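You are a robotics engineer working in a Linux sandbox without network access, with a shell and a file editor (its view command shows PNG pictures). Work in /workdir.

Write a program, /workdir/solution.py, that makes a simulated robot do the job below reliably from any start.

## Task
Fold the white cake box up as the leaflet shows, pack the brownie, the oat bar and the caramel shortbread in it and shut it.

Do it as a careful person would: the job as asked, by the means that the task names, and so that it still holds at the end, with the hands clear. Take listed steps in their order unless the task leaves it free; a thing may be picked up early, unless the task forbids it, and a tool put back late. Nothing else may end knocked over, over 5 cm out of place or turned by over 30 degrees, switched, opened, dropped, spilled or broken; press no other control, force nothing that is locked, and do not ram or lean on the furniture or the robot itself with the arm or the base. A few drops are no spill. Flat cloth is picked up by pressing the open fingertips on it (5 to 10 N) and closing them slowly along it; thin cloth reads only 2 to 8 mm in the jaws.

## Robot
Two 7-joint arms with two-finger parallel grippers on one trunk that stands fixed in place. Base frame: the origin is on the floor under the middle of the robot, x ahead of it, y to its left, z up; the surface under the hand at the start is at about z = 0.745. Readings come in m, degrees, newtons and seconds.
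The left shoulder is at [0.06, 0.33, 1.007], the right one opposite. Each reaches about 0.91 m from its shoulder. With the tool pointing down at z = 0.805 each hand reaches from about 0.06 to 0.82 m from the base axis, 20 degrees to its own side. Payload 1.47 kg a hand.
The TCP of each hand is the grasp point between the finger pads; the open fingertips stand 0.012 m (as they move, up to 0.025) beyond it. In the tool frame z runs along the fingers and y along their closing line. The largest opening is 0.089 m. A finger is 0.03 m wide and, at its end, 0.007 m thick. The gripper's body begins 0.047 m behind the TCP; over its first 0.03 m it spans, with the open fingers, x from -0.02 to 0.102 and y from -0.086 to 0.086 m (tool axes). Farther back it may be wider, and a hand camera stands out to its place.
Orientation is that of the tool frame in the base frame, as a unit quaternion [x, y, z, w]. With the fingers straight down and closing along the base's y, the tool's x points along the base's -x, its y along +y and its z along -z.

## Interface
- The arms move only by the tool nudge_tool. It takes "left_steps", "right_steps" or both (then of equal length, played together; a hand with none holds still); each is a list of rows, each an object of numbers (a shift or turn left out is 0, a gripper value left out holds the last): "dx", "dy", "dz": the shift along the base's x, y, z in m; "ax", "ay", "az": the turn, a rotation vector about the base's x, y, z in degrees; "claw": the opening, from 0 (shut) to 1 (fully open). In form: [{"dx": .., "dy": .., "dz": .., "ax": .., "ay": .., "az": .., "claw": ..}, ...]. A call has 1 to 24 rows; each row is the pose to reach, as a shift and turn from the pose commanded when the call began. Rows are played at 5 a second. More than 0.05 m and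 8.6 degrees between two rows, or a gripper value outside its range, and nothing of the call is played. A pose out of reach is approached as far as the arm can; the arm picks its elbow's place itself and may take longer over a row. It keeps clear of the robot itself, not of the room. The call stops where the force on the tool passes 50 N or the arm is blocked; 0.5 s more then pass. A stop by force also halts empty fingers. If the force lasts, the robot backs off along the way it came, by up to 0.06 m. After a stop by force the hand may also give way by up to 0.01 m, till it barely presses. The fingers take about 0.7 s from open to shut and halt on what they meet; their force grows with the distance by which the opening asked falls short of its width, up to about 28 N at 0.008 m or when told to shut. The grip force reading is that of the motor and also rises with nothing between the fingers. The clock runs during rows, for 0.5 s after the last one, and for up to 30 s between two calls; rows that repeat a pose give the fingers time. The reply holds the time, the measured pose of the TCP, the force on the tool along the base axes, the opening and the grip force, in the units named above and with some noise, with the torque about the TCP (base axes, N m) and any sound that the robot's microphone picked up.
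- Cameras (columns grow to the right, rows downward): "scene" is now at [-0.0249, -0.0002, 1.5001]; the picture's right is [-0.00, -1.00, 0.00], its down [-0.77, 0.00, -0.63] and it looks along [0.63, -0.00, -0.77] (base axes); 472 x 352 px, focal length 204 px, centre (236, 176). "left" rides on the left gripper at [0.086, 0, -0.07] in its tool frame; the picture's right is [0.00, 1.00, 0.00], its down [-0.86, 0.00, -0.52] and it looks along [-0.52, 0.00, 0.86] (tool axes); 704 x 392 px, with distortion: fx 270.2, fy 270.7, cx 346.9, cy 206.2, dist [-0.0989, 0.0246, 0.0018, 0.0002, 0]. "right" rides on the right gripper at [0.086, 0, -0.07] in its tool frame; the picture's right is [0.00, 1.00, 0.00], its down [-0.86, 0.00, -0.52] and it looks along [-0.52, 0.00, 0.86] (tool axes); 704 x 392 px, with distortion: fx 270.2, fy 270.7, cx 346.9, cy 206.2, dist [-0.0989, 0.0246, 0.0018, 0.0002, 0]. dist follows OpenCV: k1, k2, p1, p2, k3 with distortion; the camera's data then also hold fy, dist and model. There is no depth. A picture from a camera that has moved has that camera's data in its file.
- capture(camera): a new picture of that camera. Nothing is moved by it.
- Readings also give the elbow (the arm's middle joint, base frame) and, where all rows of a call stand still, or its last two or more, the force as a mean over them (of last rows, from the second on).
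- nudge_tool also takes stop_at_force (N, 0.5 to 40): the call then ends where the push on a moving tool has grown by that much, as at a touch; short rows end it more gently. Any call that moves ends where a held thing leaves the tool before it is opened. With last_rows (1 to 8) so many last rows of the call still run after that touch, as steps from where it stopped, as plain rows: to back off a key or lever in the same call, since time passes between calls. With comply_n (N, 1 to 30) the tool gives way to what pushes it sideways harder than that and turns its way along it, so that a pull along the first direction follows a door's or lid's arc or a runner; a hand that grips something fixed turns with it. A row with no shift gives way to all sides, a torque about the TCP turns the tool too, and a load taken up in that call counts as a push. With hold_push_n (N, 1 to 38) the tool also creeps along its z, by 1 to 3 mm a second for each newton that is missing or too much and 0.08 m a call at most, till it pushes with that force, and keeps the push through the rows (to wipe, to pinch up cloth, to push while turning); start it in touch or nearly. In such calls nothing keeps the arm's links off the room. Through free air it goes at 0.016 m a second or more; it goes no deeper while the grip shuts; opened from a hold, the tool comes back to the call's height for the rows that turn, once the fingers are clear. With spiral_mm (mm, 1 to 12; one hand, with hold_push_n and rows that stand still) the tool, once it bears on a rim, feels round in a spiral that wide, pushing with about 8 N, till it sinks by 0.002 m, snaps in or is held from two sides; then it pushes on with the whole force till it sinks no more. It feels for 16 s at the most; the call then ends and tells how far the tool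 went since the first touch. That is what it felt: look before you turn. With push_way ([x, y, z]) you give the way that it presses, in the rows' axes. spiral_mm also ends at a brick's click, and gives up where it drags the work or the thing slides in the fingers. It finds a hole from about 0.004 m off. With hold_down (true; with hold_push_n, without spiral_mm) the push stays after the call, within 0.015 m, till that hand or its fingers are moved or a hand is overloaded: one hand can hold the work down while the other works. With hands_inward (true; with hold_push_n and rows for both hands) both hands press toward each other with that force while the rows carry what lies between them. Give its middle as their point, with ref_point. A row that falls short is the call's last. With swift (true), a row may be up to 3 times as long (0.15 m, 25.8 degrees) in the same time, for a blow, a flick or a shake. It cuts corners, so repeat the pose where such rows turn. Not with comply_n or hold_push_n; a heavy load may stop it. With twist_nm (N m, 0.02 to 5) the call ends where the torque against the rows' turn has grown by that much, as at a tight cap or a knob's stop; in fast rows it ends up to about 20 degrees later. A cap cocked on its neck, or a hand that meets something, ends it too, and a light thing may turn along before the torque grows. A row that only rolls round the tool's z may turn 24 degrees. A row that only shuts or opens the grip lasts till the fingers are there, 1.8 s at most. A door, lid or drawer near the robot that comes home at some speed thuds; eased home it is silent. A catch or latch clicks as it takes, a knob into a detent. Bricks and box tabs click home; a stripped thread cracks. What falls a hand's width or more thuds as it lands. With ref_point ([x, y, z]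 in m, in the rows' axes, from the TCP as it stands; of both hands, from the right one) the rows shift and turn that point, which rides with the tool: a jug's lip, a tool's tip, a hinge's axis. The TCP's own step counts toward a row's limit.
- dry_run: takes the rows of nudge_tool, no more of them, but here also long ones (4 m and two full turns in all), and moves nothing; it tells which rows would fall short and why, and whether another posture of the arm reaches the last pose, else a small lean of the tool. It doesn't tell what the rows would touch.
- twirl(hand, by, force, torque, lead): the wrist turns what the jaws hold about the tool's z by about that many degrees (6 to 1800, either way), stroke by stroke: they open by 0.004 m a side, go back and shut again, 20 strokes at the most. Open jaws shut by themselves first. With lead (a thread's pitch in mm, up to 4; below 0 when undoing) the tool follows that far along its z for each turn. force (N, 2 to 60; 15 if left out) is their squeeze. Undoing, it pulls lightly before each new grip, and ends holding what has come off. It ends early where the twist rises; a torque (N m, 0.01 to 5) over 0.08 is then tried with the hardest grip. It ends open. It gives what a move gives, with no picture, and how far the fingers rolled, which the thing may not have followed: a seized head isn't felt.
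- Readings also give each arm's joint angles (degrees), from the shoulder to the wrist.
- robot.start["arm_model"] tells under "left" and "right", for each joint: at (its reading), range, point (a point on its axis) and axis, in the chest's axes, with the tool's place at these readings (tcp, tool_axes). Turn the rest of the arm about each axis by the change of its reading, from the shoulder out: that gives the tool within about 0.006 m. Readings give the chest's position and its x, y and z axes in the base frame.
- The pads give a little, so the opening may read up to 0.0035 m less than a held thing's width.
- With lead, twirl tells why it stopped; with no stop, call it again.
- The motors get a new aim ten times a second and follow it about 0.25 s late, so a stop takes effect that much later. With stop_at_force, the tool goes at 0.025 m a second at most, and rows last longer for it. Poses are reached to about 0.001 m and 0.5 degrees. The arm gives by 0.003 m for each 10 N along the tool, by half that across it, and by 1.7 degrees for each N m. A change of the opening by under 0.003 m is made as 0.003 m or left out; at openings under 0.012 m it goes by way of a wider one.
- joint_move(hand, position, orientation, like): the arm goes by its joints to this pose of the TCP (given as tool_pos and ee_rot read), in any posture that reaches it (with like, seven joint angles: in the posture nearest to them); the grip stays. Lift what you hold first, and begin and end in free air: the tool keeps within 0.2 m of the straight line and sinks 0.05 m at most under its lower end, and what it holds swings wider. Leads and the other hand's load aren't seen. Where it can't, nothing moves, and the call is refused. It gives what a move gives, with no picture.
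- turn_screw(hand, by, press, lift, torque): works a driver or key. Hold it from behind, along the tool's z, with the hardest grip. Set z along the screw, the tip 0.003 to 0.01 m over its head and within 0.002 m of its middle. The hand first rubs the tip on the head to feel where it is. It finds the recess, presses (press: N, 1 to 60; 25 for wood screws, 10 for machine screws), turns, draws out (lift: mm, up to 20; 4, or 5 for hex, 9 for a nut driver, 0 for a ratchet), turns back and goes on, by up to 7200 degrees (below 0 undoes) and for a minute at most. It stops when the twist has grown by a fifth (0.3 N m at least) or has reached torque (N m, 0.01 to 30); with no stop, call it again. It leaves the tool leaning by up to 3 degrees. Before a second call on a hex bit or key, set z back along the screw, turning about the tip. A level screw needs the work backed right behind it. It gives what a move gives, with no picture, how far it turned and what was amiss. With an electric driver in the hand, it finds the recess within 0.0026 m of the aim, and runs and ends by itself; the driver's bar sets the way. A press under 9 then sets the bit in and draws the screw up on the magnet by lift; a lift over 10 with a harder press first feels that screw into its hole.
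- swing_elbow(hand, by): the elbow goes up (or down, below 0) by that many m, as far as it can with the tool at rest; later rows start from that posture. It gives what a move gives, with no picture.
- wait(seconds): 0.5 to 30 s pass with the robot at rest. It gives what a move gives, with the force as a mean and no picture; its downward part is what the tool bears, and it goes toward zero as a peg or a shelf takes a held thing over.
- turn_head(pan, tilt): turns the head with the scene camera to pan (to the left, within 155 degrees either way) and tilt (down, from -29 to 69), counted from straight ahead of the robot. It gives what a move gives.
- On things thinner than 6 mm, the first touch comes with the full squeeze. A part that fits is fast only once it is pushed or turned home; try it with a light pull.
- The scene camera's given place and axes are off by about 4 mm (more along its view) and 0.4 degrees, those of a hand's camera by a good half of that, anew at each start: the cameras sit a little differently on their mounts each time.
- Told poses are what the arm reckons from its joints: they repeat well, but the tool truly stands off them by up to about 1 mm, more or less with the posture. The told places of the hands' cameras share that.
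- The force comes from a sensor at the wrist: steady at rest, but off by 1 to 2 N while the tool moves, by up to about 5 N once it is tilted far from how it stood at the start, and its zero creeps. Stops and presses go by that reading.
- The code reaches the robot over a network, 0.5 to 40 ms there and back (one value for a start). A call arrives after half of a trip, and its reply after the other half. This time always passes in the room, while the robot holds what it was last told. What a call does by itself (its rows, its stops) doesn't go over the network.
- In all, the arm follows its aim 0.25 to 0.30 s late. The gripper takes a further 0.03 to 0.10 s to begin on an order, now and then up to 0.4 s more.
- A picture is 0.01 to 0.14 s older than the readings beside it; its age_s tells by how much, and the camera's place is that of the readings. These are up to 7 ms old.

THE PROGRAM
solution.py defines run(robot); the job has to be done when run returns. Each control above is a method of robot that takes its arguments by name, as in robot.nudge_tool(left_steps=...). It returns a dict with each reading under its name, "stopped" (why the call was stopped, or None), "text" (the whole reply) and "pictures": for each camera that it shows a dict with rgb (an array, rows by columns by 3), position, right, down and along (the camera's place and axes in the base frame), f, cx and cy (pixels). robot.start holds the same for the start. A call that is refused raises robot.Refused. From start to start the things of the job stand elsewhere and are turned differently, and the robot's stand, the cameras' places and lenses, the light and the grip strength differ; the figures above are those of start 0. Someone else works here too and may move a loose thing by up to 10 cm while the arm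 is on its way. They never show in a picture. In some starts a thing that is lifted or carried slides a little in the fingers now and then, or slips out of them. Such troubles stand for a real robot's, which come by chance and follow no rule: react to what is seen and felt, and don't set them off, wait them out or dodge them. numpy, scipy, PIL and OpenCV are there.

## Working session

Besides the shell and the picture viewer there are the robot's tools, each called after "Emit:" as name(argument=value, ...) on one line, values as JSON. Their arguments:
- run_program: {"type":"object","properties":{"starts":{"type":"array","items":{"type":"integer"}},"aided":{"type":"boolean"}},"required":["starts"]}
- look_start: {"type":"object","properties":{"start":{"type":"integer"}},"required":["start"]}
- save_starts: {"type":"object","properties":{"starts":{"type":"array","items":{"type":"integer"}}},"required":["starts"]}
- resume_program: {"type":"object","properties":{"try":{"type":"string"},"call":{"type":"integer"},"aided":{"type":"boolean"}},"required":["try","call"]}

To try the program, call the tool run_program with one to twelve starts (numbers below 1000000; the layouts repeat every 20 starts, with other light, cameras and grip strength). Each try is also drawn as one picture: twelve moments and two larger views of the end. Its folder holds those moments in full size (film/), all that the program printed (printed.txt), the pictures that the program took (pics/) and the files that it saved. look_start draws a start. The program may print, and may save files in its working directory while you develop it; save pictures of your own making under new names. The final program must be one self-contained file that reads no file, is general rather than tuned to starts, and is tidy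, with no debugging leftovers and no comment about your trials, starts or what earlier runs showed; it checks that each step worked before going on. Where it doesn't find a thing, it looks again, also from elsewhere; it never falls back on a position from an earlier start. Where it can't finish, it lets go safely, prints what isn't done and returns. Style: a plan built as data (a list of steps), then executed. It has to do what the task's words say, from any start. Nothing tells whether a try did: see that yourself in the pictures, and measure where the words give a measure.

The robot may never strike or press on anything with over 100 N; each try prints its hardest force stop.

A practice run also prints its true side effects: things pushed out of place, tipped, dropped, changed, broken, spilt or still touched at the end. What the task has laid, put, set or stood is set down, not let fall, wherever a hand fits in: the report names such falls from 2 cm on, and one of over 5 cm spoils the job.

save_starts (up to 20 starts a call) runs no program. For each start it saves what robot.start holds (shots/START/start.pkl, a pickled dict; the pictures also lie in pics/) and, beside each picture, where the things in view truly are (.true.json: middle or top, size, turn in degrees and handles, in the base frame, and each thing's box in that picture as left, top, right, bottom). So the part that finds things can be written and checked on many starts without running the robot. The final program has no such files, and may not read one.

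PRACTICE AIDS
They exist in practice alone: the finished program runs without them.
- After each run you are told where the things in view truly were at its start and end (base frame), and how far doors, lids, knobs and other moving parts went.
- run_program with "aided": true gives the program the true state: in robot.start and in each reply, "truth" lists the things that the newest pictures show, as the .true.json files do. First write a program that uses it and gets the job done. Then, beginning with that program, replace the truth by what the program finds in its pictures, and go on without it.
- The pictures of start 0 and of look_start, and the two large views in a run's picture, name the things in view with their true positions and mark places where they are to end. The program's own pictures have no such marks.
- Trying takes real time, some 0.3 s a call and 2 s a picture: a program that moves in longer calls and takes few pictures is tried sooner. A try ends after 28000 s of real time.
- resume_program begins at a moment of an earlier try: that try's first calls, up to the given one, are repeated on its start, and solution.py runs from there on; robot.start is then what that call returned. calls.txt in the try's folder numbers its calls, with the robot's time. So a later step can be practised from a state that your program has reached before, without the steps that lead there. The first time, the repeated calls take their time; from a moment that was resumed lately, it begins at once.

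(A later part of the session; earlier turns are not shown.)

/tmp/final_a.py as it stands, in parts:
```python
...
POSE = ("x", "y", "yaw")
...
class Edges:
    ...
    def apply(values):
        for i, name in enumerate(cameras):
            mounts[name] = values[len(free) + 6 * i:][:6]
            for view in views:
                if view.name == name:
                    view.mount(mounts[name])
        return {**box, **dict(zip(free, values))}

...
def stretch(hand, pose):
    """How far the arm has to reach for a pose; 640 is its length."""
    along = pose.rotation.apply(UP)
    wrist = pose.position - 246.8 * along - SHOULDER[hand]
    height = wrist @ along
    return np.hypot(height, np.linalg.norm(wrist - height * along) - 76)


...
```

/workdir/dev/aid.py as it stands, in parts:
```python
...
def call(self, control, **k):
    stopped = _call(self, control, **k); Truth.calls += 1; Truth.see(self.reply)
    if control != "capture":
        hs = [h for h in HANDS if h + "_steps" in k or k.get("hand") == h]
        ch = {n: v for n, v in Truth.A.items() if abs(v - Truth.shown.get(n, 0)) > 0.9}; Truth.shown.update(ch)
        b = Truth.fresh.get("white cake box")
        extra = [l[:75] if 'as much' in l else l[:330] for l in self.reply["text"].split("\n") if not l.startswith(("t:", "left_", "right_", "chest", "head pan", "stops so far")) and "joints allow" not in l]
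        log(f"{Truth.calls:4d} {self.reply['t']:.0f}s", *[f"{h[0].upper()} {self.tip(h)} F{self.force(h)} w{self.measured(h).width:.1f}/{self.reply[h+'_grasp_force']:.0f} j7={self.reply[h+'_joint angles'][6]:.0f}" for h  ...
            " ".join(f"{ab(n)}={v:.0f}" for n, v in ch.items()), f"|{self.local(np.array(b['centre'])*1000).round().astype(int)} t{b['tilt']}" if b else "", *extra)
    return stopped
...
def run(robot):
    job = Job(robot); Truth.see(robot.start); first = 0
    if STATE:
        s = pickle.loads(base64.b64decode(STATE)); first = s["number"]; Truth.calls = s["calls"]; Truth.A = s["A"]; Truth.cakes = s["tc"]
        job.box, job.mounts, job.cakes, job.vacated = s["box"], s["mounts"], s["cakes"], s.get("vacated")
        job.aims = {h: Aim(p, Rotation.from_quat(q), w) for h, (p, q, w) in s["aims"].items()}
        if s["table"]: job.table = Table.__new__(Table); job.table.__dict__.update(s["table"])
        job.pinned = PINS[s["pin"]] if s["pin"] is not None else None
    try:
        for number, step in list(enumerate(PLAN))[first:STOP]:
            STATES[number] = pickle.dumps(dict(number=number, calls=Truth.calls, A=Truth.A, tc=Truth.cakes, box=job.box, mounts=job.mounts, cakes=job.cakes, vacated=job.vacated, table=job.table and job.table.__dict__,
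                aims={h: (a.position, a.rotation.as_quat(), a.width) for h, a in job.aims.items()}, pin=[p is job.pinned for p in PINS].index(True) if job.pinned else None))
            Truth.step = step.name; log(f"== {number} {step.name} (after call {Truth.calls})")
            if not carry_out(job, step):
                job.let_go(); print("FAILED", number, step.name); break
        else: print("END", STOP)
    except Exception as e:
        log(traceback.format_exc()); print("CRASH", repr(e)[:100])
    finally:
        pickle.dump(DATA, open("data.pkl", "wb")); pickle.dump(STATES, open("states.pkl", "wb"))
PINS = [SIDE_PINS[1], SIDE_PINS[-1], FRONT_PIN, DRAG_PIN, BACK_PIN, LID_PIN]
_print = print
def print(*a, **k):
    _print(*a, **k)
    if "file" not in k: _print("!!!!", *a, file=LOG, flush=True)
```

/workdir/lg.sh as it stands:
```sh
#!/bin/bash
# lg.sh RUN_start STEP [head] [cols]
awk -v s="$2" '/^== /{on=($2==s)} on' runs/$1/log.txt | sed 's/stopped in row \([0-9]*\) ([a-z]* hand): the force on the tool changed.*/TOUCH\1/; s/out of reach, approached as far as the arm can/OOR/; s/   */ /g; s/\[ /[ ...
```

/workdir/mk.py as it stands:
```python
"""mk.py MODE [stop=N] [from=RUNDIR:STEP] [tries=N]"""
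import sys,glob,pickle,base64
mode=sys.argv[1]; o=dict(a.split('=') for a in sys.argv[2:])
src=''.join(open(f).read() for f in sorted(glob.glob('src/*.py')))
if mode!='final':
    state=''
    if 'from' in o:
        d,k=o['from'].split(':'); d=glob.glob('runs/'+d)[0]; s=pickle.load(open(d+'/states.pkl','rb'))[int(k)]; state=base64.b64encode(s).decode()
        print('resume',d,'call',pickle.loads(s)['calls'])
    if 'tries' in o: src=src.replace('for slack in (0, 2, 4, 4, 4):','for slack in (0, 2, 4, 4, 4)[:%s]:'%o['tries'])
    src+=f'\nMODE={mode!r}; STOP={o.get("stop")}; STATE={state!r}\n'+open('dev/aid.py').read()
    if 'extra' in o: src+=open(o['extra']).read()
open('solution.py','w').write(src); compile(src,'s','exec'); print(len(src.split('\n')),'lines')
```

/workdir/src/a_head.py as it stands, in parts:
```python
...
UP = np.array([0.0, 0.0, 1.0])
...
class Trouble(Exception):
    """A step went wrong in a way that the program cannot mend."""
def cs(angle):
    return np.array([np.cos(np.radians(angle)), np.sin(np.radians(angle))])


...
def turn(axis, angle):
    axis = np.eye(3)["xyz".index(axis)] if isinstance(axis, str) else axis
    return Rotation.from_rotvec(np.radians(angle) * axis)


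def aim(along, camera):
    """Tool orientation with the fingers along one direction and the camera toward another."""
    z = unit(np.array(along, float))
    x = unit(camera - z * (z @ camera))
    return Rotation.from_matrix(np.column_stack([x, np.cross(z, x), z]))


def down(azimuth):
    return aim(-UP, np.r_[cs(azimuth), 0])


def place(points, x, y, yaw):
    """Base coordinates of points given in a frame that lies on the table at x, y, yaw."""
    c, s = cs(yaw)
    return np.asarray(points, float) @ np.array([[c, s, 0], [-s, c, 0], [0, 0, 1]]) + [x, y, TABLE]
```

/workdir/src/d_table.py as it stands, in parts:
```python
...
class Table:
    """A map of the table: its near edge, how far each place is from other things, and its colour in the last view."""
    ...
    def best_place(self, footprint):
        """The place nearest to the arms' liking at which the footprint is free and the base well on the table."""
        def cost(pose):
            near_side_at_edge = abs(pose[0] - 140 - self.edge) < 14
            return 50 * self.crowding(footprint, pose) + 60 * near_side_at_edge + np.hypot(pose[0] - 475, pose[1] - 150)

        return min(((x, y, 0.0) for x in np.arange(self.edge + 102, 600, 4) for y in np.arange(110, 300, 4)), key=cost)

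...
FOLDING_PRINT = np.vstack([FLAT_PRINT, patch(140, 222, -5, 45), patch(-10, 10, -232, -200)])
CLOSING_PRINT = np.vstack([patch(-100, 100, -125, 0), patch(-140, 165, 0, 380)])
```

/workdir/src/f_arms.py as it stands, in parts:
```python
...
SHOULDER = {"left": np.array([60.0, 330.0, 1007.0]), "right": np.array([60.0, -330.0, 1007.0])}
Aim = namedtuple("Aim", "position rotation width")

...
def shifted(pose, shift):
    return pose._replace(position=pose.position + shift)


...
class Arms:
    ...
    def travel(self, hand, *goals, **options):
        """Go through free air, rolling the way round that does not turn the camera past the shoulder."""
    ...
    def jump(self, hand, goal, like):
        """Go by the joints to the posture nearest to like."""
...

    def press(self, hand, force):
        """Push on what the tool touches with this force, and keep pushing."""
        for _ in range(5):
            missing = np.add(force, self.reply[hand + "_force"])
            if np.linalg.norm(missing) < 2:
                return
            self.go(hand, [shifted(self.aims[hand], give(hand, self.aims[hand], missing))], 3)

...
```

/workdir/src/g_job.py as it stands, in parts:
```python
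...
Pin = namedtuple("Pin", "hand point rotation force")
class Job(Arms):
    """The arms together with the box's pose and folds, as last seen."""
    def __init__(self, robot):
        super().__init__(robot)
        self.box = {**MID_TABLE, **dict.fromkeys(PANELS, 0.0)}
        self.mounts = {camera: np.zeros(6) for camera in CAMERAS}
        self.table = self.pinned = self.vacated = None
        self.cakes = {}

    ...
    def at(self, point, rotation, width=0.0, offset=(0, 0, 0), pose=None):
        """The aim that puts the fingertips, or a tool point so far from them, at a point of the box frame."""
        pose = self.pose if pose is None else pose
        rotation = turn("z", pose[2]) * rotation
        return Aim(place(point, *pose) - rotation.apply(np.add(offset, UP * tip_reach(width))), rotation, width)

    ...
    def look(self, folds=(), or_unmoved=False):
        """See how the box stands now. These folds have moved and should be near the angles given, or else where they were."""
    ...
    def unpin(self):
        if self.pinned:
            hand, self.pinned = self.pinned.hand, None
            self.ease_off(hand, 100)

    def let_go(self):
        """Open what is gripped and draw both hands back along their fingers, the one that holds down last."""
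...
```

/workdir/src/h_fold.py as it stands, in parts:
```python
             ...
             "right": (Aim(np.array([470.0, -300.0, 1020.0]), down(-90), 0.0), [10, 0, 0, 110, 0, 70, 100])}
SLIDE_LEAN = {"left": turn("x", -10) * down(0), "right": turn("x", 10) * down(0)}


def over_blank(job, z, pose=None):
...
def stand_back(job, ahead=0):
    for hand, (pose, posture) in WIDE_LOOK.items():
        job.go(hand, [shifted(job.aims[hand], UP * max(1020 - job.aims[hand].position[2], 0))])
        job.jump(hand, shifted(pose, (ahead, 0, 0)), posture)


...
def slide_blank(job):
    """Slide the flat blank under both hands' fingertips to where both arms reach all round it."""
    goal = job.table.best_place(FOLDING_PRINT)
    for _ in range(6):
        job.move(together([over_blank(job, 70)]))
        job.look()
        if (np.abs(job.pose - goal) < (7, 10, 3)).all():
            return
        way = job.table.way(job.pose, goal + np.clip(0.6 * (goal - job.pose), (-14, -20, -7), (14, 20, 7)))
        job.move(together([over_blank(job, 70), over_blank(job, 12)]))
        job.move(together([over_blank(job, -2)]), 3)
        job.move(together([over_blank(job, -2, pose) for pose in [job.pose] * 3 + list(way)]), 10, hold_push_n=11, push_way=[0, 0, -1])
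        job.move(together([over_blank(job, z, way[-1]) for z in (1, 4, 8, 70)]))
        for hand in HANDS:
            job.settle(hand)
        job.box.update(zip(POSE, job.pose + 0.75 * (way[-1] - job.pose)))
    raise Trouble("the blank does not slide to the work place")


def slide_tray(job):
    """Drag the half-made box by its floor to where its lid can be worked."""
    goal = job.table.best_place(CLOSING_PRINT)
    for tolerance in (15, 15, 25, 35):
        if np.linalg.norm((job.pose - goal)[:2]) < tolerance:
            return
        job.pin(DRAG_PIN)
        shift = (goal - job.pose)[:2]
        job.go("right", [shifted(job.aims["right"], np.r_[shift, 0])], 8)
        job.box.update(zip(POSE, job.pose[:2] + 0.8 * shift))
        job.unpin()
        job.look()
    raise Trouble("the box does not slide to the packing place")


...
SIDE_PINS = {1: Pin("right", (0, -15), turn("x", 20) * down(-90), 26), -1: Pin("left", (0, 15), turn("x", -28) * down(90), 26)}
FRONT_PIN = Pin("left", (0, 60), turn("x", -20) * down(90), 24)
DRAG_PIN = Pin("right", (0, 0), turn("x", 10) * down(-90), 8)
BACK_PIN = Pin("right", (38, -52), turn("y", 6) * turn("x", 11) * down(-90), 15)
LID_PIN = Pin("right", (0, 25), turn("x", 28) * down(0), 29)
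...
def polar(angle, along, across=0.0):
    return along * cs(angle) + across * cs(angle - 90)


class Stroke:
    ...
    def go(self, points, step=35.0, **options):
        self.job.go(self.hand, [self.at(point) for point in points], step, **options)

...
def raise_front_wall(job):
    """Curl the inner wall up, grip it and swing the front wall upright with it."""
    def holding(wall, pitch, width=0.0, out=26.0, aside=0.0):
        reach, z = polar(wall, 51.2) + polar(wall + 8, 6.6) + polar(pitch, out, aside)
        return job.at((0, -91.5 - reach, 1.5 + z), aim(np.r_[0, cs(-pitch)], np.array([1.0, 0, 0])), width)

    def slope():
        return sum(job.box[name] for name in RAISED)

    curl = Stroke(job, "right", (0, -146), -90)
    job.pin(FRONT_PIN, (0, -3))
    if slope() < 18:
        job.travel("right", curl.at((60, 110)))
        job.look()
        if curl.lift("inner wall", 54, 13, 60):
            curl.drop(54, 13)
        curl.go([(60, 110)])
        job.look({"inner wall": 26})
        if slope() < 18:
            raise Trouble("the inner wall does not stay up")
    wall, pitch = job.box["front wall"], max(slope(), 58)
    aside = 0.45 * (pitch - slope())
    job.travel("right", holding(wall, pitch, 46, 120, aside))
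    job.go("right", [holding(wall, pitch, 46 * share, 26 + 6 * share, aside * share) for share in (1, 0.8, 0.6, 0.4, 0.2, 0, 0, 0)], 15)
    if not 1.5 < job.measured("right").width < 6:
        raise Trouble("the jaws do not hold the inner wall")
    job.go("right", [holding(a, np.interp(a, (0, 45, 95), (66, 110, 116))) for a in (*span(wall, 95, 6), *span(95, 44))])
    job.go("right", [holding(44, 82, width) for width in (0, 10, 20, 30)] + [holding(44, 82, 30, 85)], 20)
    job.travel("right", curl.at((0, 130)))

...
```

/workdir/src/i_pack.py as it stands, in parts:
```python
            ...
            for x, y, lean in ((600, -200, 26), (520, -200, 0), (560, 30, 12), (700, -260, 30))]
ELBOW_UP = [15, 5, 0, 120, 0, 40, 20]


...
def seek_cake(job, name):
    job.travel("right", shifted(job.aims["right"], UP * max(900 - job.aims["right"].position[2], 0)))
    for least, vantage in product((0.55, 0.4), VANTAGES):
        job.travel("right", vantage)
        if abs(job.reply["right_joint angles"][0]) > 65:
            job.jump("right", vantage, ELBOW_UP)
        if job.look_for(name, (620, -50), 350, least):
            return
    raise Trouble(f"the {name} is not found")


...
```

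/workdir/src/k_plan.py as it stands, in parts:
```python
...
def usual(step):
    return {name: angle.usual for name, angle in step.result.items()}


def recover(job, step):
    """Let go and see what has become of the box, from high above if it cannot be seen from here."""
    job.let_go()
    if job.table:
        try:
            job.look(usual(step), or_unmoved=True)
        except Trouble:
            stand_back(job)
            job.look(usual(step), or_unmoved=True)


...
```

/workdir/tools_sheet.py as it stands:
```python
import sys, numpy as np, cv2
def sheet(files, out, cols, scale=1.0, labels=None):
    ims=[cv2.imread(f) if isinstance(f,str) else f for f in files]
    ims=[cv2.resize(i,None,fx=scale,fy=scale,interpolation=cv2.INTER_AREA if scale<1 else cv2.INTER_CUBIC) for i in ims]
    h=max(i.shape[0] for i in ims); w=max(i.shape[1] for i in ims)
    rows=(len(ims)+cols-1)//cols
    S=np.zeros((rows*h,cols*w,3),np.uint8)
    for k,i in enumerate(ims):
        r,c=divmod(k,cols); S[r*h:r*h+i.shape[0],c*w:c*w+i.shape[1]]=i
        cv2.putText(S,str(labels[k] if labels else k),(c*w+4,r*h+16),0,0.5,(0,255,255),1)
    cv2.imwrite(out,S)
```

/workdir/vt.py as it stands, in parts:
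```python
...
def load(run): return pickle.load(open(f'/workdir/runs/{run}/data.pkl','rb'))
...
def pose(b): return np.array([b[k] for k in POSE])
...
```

```bash
cd /workdir; python3 - <<'EOF'
from vt import *
S=pickle.load(open('shots/0/start.pkl','rb')); print(S['arm_model']['right']['range'])
np.set_printoptions(precision=0)
for r in ['071_start107','071_start105']+[p[5:] for p in sorted(glob.glob('runs/068*'))]:
    D=load(r); out=[]
    for d in D:
        if d['step'].startswith(('raise the front','fold the far front','fold the near side','roll')): out.append((d['step'][:12],np.array(d['reply']['right_joint angles']),pose(d['box'])))
    o=[x for x in out if x[0].startswith('raise')]
    print(r,o[0][2],out[0][1],*[x[1] for x in o[-2:]])
EOF
./lg.sh 071_start107 6 30 150 | tail -22 | head -14
```

```text
[[-175.0, 175.0], [-116.0, 118.0], [-175.0, 175.0], [-3.0, 181.0], [-175.0, 175.0], [-95.0, 178.0], [-175.0, 175.0]]
071_start107 [412. 179.  -1.] [ 34.  29.  42. 103. -25.  57. -92.] [121.  20. -85. 129.  28.  51. 109.] [120.  19. -84. 129.  26.  51. 111.]
071_start105 [480. 222.  -0.] [ 35.  42.  42.  84. -32.  65. -97.] [ 31.  17.   7. 110.  -1.  52. 128.] [ 30.  17.   8. 110.  -1.  52. 128.]
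068_start70 [488. 159.   0.] [  41.   26.   25.  101.  -15.   55. -108.] [ 35.  12.  -4. 117.   3.  50. 118.] [ 55.  17. -20. 108.   9.  55. 120.]
068_start71 [434. 195.   1.] [ 34.  34.  42.  97. -28.  59. -94.] [ 37.   8.   2. 123.   1.  48. 128.] [ 61.  14. -19. 112.   7.  54. 129.]
068_start73 [494. 161.  -2.] [  37.   29.   30.   98.  -19.   56. -103.] [ 32.  11.   0. 118.   2.  49. 124.] [ 51.  16. -15. 108.   7.  54. 126.]
068_start78 [476. 150.   0.] [  34.   25.   33.  105.  -19.   54. -104.] [ 24.  10.   8. 121.   0.  49. 121.] [ 43.  14.  -7. 112.   4.  54. 124.]
068_start80 [482. 147.   0.] [  34.   25.   32.  105.  -18.   54. -106.] [ 26.  10.   5. 120.   1.  49. 120.] [ 44.  14.  -8. 111.   4.  54. 123.]
068_start94 [466. 153.  -1.] [  34.   26.   34.  105.  -19.   54. -103.] [ 43.   6.  -6. 101.   2.  72. 127.] [ 50.  12. -12. 114.   5.  53. 125.]
 149 242s R [1.6 -214.8 0.3] F[-1.1 -4.7 6.9] w0.0/17 j7=99 |[1 1 1] t0
 150 243s L [1.4 60.2 7.2] F[-0.8 8.5 24.9] w0.0/16 j7=59 R [2.4 -212.7 0.3] F[-1.7 -6.6 10.5] w0.0/16 j7=100 |[1 1 1] t0
 151 244s R [2.4 -212.6 0.2] F[-2.2 -12.8 8.6] w0.0/15 j7=100 |[1 1 1] t0
 152 245s R [2.4 -212.7 0.2] F[-0.5 -11.8 3.7] w0.0/16 j7=100 |[1 1 1] t0
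 153 246s R [2.5 -212.7 0.2] F[-0.6 -13.1 3.9] w0.0/16 j7=100 |[1 1 1] t0
 154 249s R [1. -179.5 46.9] F[-0.6 -4.2 0.8] w0.0/16 j7=106 FW=6 WT=15 IW=50 |[1 1 1] t0
 155 252s L [1.5 59.9 7.3] F[-0. 2.5 24.4] w0.0/16 j7=58 R [0.2 -220.1 41.7] F[-0.1 -0.2 -0.5] w0.0/16 j7=103 FW=0 WT=2 IW=22 |[1 1 1] t0
 156 253s R [-0.2 -220.7 110.2] F[-0.2 0.4 -0.1] w0.0/17 j7=111 |[1 1 1] t0
 look [411.5 177.4 -1.1] err [-0.1 -1.2 -0.2] 0.89 IW=21.7+4.1 1.3s
 160 257s R [-0.1 -224.6 97.2] F[-0.2 0.3 -0.8] w45.6/0 j7=-18 |[0 2 1] t0
 161 260s R [-0.3 -162.3 25.2] F[-2.4 -0.8 0.7] w2.7/19 j7=-7 WT=11 IW=45 |[0 1 1] t0
 162 262s R [1. -129.1 64.7] F[-3.7 0.5 -1.8] w3.2/20 j7=93 FW=39 WT=14 IW=50 |[-1 1 1] t0 right hand OOR: row 8 (row 8: joint 1 at its end (1 is at t
 163 263s R [1.3 -129.1 64.7] F[-3.1 0.1 -1.3] w3.2/18 j7=93 |[0 1 1] t0 right hand OOR: row 1 (row 1: joint 1 at its end (1 is at the shoulder); shor
!!!! raise the front wall: a pose is out of reach
```

```bash
cd /workdir; python3 - <<'EOF'
from vt import *
job=Job.__new__(Job)
def holding(wall,pitch,lean):
    reach,z=polar(wall,51.2)+polar(wall+8,6.6)+polar(pitch,26)
    return job.at((0,-91.5-reach,1.5+z),aim(np.r_[0,cs(-pitch)]*cs(lean)[0]+(cs(lean)[1],0,0),np.array([1.,0,0])),0)
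for x,y in ((476,150),(494,161),(434,195),(480,222),(490,240),(500,260)):
    job.box=dict(x=x,y=y,yaw=0)
    print(x,y,'roll',round(stretch('right',job.at((38,-88.5,13),turn('y',12)*down(0),10))),round(stretch('right',job.at((35,-60,125),down(0),60))),'ear',round(stretch('right',job.at((86,-40,35),down(0)))),'pin',round(stretch('right',job.at((0,-15,5),SIDE_PINS[1].rotation))),[(p,[round(stretch('right',holding(95,p,l))) for l in (0,10,20,30)]) for p in (116,106)])
G={}
for p in sorted(glob.glob('runs/06[1-8]*/states.pkl')+glob.glob('runs/071*/states.pkl')):
    S=pickle.load(open(p,'rb'))
    if 2 in S:
        s=pickle.loads(S[2])
        if s['table']:
            t=Table.__new__(Table); t.__dict__.update(s['table']); k=int(p.split('/')[1].split('t')[-1])%20
            if k not in G and hasattr(t,'room'): G[k]=[np.round(t.best_place(f)[:2]).astype(int).tolist() for f in (FOLDING_PRINT,CLOSING_PRINT)]
print(sorted(G.items()))
EOF
```

```text
476 150 roll 569 556 ear 593 pin 485 [(116, [605, 572, 539, 507]), (106, [567, 533, 501, 470])]
494 161 roll 590 576 ear 614 pin 505 [(116, [624, 591, 557, 525]), (106, [586, 552, 520, 489])]
434 195 roll 566 559 ear 594 pin 487 [(116, [618, 588, 558, 529]), (106, [576, 546, 517, 490])]
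480 222 roll 618 608 ear 645 pin 538 [(116, [665, 634, 603, 573]), (106, [624, 593, 563, 535])]
490 240 roll 638 628 ear 665 pin 558 [(116, [685, 654, 623, 593]), (106, [645, 614, 584, 555])]
500 260 roll 658 649 ear 686 pin 580 [(116, [707, 677, 646, 615]), (106, [666, 636, 606, 578])]
[(0, [[484, 150], [484, 150]]), (1, [[484, 150], [484, 150]]), (2, [[476, 150], [476, 150]]), (3, [[476, 150], [476, 150]]), (4, [[488, 150], [488, 150]]), (5, [[484, 214], [484, 150]]), (6, [[412, 150], [476, 150]]), (7, [[412, 186], [476, 150]]), (8, [[412, 150], [448, 150]]), (9, [[488, 150], [488, 150]]), (10, [[488, 150], [488, 150]]), (11, [[436, 194], [488, 150]]), (12, [[404, 150], [456, 150]]), (13, [[488, 150], [488, 150]]), (14, [[460, 150], [488, 150]]), (15, [[488, 150], [488, 150]]), (16, [[488, 150], [488, 150]]), (17, [[436, 186], [476, 150]]), (18, [[476, 150], [476, 150]]), (19, [[412, 222], [460, 150]])]
```

```bash
cd /workdir; cat runs/06[4-9]*/printed.txt | grep -v "^END\|^FAILED\|^The cakes\|^Not done" | sed 's/[0-9]\+ degrees/N/' | sort | uniq -c | sort -rn | head -30; grep -l "clicked\|jams\|rolled wall" runs/06[1-9]*/printed.txt; ls -d runs/06[4-9]* | wc -l
```

```text
     10 roll the front wall over the ears: the jaws do not hold the rolled wall
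      6 shut the lid: the lid's wings jam
      5 raise the front wall: the front wall stands at N
      5 pack the oat bar: the oat bar has slipped out of the fingers
      4 raise the front wall: a pose is out of reach
      3 solution.py:1483: RuntimeWarning: Mean of empty slice.
      3 raise the front wall: the flap slips off the fingers
      3 raise the front wall: the box is not seen as it should be
      3 pack the oat bar: the fingers meet something beside the oat bar
      3 pack the brownie: the brownie is not found
      3 
numpy/_core/_methods.py:144: RuntimeWarning: invalid value encountered in scalar divide
      3   ret = ret.dtype.type(ret / rcount)
      3   log("   blank", self.pose, "err", self.pose - [T[k] for k in POSE], [round(support([v], self.box).mean(), 2) for v in vs])
      2 roll the front wall over the ears: the inner wall jams
      2 pack the caramel shortbread: the caramel shortbread has slipped out of the fingers
      2 pack the brownie: the fingers cannot get at the brownie
      2 pack the brownie: the brownie is no longer there
      2 fold the far wing: the far wing stands at N
      2 fold the far back ear in: the far back ear stands at N
      1 roll the front wall over the ears: a pose is out of reach
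      1 pack the caramel shortbread: the fingers meet something beside the caramel shortbread
      1 pack the brownie: the brownie meets something on its way
      1 pack the brownie: the brownie is not felt between the fingers
      1 pack the brownie: a pose is out of reach
      1 fold the far side up: the far side stands at N
runs/065_start77/printed.txt
runs/067_start71/printed.txt
runs/067_start73/printed.txt
runs/067_start78/printed.txt
45
```

```bash
cd /workdir; cat > sub.py <<'EOF'
def sub(f,*pairs):
    s=open(f).read()
    for a,b in pairs:
        assert a in s,(f,a); s=s.replace(a,b)
    open(f,'w').write(s)
EOF
python3 - <<'EOF'
from sub import sub
sub('src/f_arms.py',('''    def press(self, hand, force):''','''    def unwind(self):
        """Bring the right elbow back up where the arm has wound round at its shoulder."""
        if abs(self.reply["right_joint angles"][0]) > 65:
            self.jump("right", self.aims["right"], ELBOW_UP)

    def press(self, hand, force):'''),
('Aim = namedtuple("Aim"','ELBOW_UP = [15, 5, 0, 120, 0, 40, 20]\nAim = namedtuple("Aim"'))
sub('src/i_pack.py',('ELBOW_UP = [15, 5, 0, 120, 0, 40, 20]\n',''),('''        if abs(job.reply["right_joint angles"][0]) > 65:
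            job.jump("right", vantage, ELBOW_UP)
''','''        job.unwind()
'''))
sub('src/g_job.py',('self.table = self.pinned =','self.table = self.work_place = self.pinned ='))
sub('src/h_fold.py',
('''    goal = job.table.best_place(FOLDING_PRINT)
''','''    goal = job.table.best_place(FOLDING_PRINT)
'''),
('''        if (np.abs(job.pose - goal) < (7, 10, 3)).all():
            return
''','''        if (np.abs(job.pose - goal) < (7, 10, 3)).all():
            job.work_place = goal
            return
'''),
('''def slide_tray(job):
    """Drag the half-made box by its floor to where its lid can be worked."""
    goal = job.table.best_place(CLOSING_PRINT)
    for tolerance in (15, 15, 25, 35):
        if np.linalg.norm((job.pose - goal)[:2]) < tolerance:
            return
        job.pin(DRAG_PIN)
        shift = (goal - job.pose)[:2]
        job.go("right", [shifted(job.aims["right"], np.r_[shift, 0])], 8)
        job.box.update(zip(POSE, job.pose[:2] + 0.8 * shift))
        job.unpin()
        job.look()
    raise Trouble("the box does not slide to the packing place")
''','''def astray(job):
    return (job.work_place - job.pose) * (1, 1, 0)


def drag_box(job):
    """Drag the half-made box by its floor to the work place."""
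    for tolerance in (15, 15, 25, 35):
        if np.linalg.norm(astray(job)) < tolerance:
            return
        pin = DRAG_PINS["left" if job.box["y"] > 250 else "right"]
        job.pin(pin)
        job.go(pin.hand, [shifted(job.aims[pin.hand], astray(job))], 8)
        job.box.update(zip(POSE, job.pose + 0.8 * astray(job)))
        job.unpin()
        job.look()
    raise Trouble("the box does not slide to the work place")


def slide_tray(job):
    """Bring the tray to where its lid can be worked."""
    job.work_place = job.table.best_place(CLOSING_PRINT)
    drag_box(job)
'''),
('DRAG_PIN = Pin("right", (0, 0), turn("x", 10) * down(-90), 8)\n',''),
('SLIDE_LEAN = {"left": turn("x", -10) * down(0), "right": turn("x", 10) * down(0)}\n','''SLIDE_LEAN = {"left": turn("x", -10) * down(0), "right": turn("x", 10) * down(0)}
DRAG_PINS = {"left": Pin("left", (0, 0), turn("x", -10) * down(90), 8), "right": Pin("right", (0, 0), turn("x", 10) * down(-90), 8)}
'''),
('''        return job.at((0, -91.5 - reach, 1.5 + z), aim(np.r_[0, cs(-pitch)], np.array([1.0, 0, 0])), width)
''','''        return job.at((0, -91.5 - reach, 1.5 + z), turn("x", 90 - pitch) * turn("y", -lean) * down(0), width)
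'''),
('''        job.travel("right", curl.at((60, 110)))
        job.look()
''','''        job.travel("right", curl.at((60, 110)))
        job.unwind()
        job.look()
'''),
('''    wall, pitch = job.box["front wall"], max(slope(), 58)
''','''    lean = 0
    while lean < 25 and stretch("right", holding(95, 116)) > 622:
        lean += 5
    wall, pitch = job.box["front wall"], max(slope(), 58)
'''))
sub('src/k_plan.py',('''    """Let go and see what has become of the box, from high above if it cannot be seen from here."""
    job.let_go()
    if job.table:
        try:
            job.look(usual(step), or_unmoved=True)
        except Trouble:
            stand_back(job)
            job.look(usual(step), or_unmoved=True)
''','''    """Let go, see what has become of the box, if need be from high above, and fetch it back if it has strayed."""
    job.let_go()
    if not job.table:
        return
    try:
        job.unwind()
        job.look(usual(step), or_unmoved=True)
    except Trouble:
        stand_back(job)
        job.look(usual(step), or_unmoved=True)
    if job.work_place is not None and not job.cakes and np.linalg.norm(astray(job)) > 35:
        stand_back(job)
        drag_box(job)
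        stand_back(job)
'''))
sub('dev/aid.py',('FRONT_PIN, DRAG_PIN, BACK_PIN, LID_PIN]','FRONT_PIN, DRAG_PINS["right"], BACK_PIN, LID_PIN]'),('vacated=job.vacated,','vacated=job.vacated, work=job.work_place,'),('        if s["table"]:','        job.work_place = s.get("work")\n        if s["table"]:'),("j7={self.reply[h+'_joint angles'][6]:.0f}","j{self.reply[h+'_joint angles'][0]:.0f}/{self.reply[h+'_joint angles'][6]:.0f}"),('l[:330]','l[:200]'))
EOF
python3 - <<'EOF'
from vt import *
for p in (60,110): print((turn("x",90-p)*turn("y",-0)*down(0)*aim(np.r_[0,cs(-p)],np.array([1.,0,0])).inv()).magnitude(), (turn("x",90-p)*turn("y",-20)*down(0)).apply(UP)*10)
EOF
```

```text
2.220446049250313e-16 [ 3.4  4.7 -8.1]
0.0 [ 3.4 -3.2 -8.8]
```

```bash
cd /workdir; python3 - <<'EOF'
from sub import sub
sub('src/h_fold.py',('''    lean = 0
    while lean < 25 and stretch("right", holding(95, 116)) > 622:
        lean += 5
''',''),('''swing the front wall upright with it."""
''','''swing the front wall upright with it, leaning toward the robot where the arm is short."""
    lean = np.interp(stretch("right", job.at((0, -76, 83), turn("x", -26) * down(0))), (620, 700), (0, 26))

'''))
EOF
python3 mk.py vision; awk 'length>140' src/*.py
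```

```text
1635 lines
```

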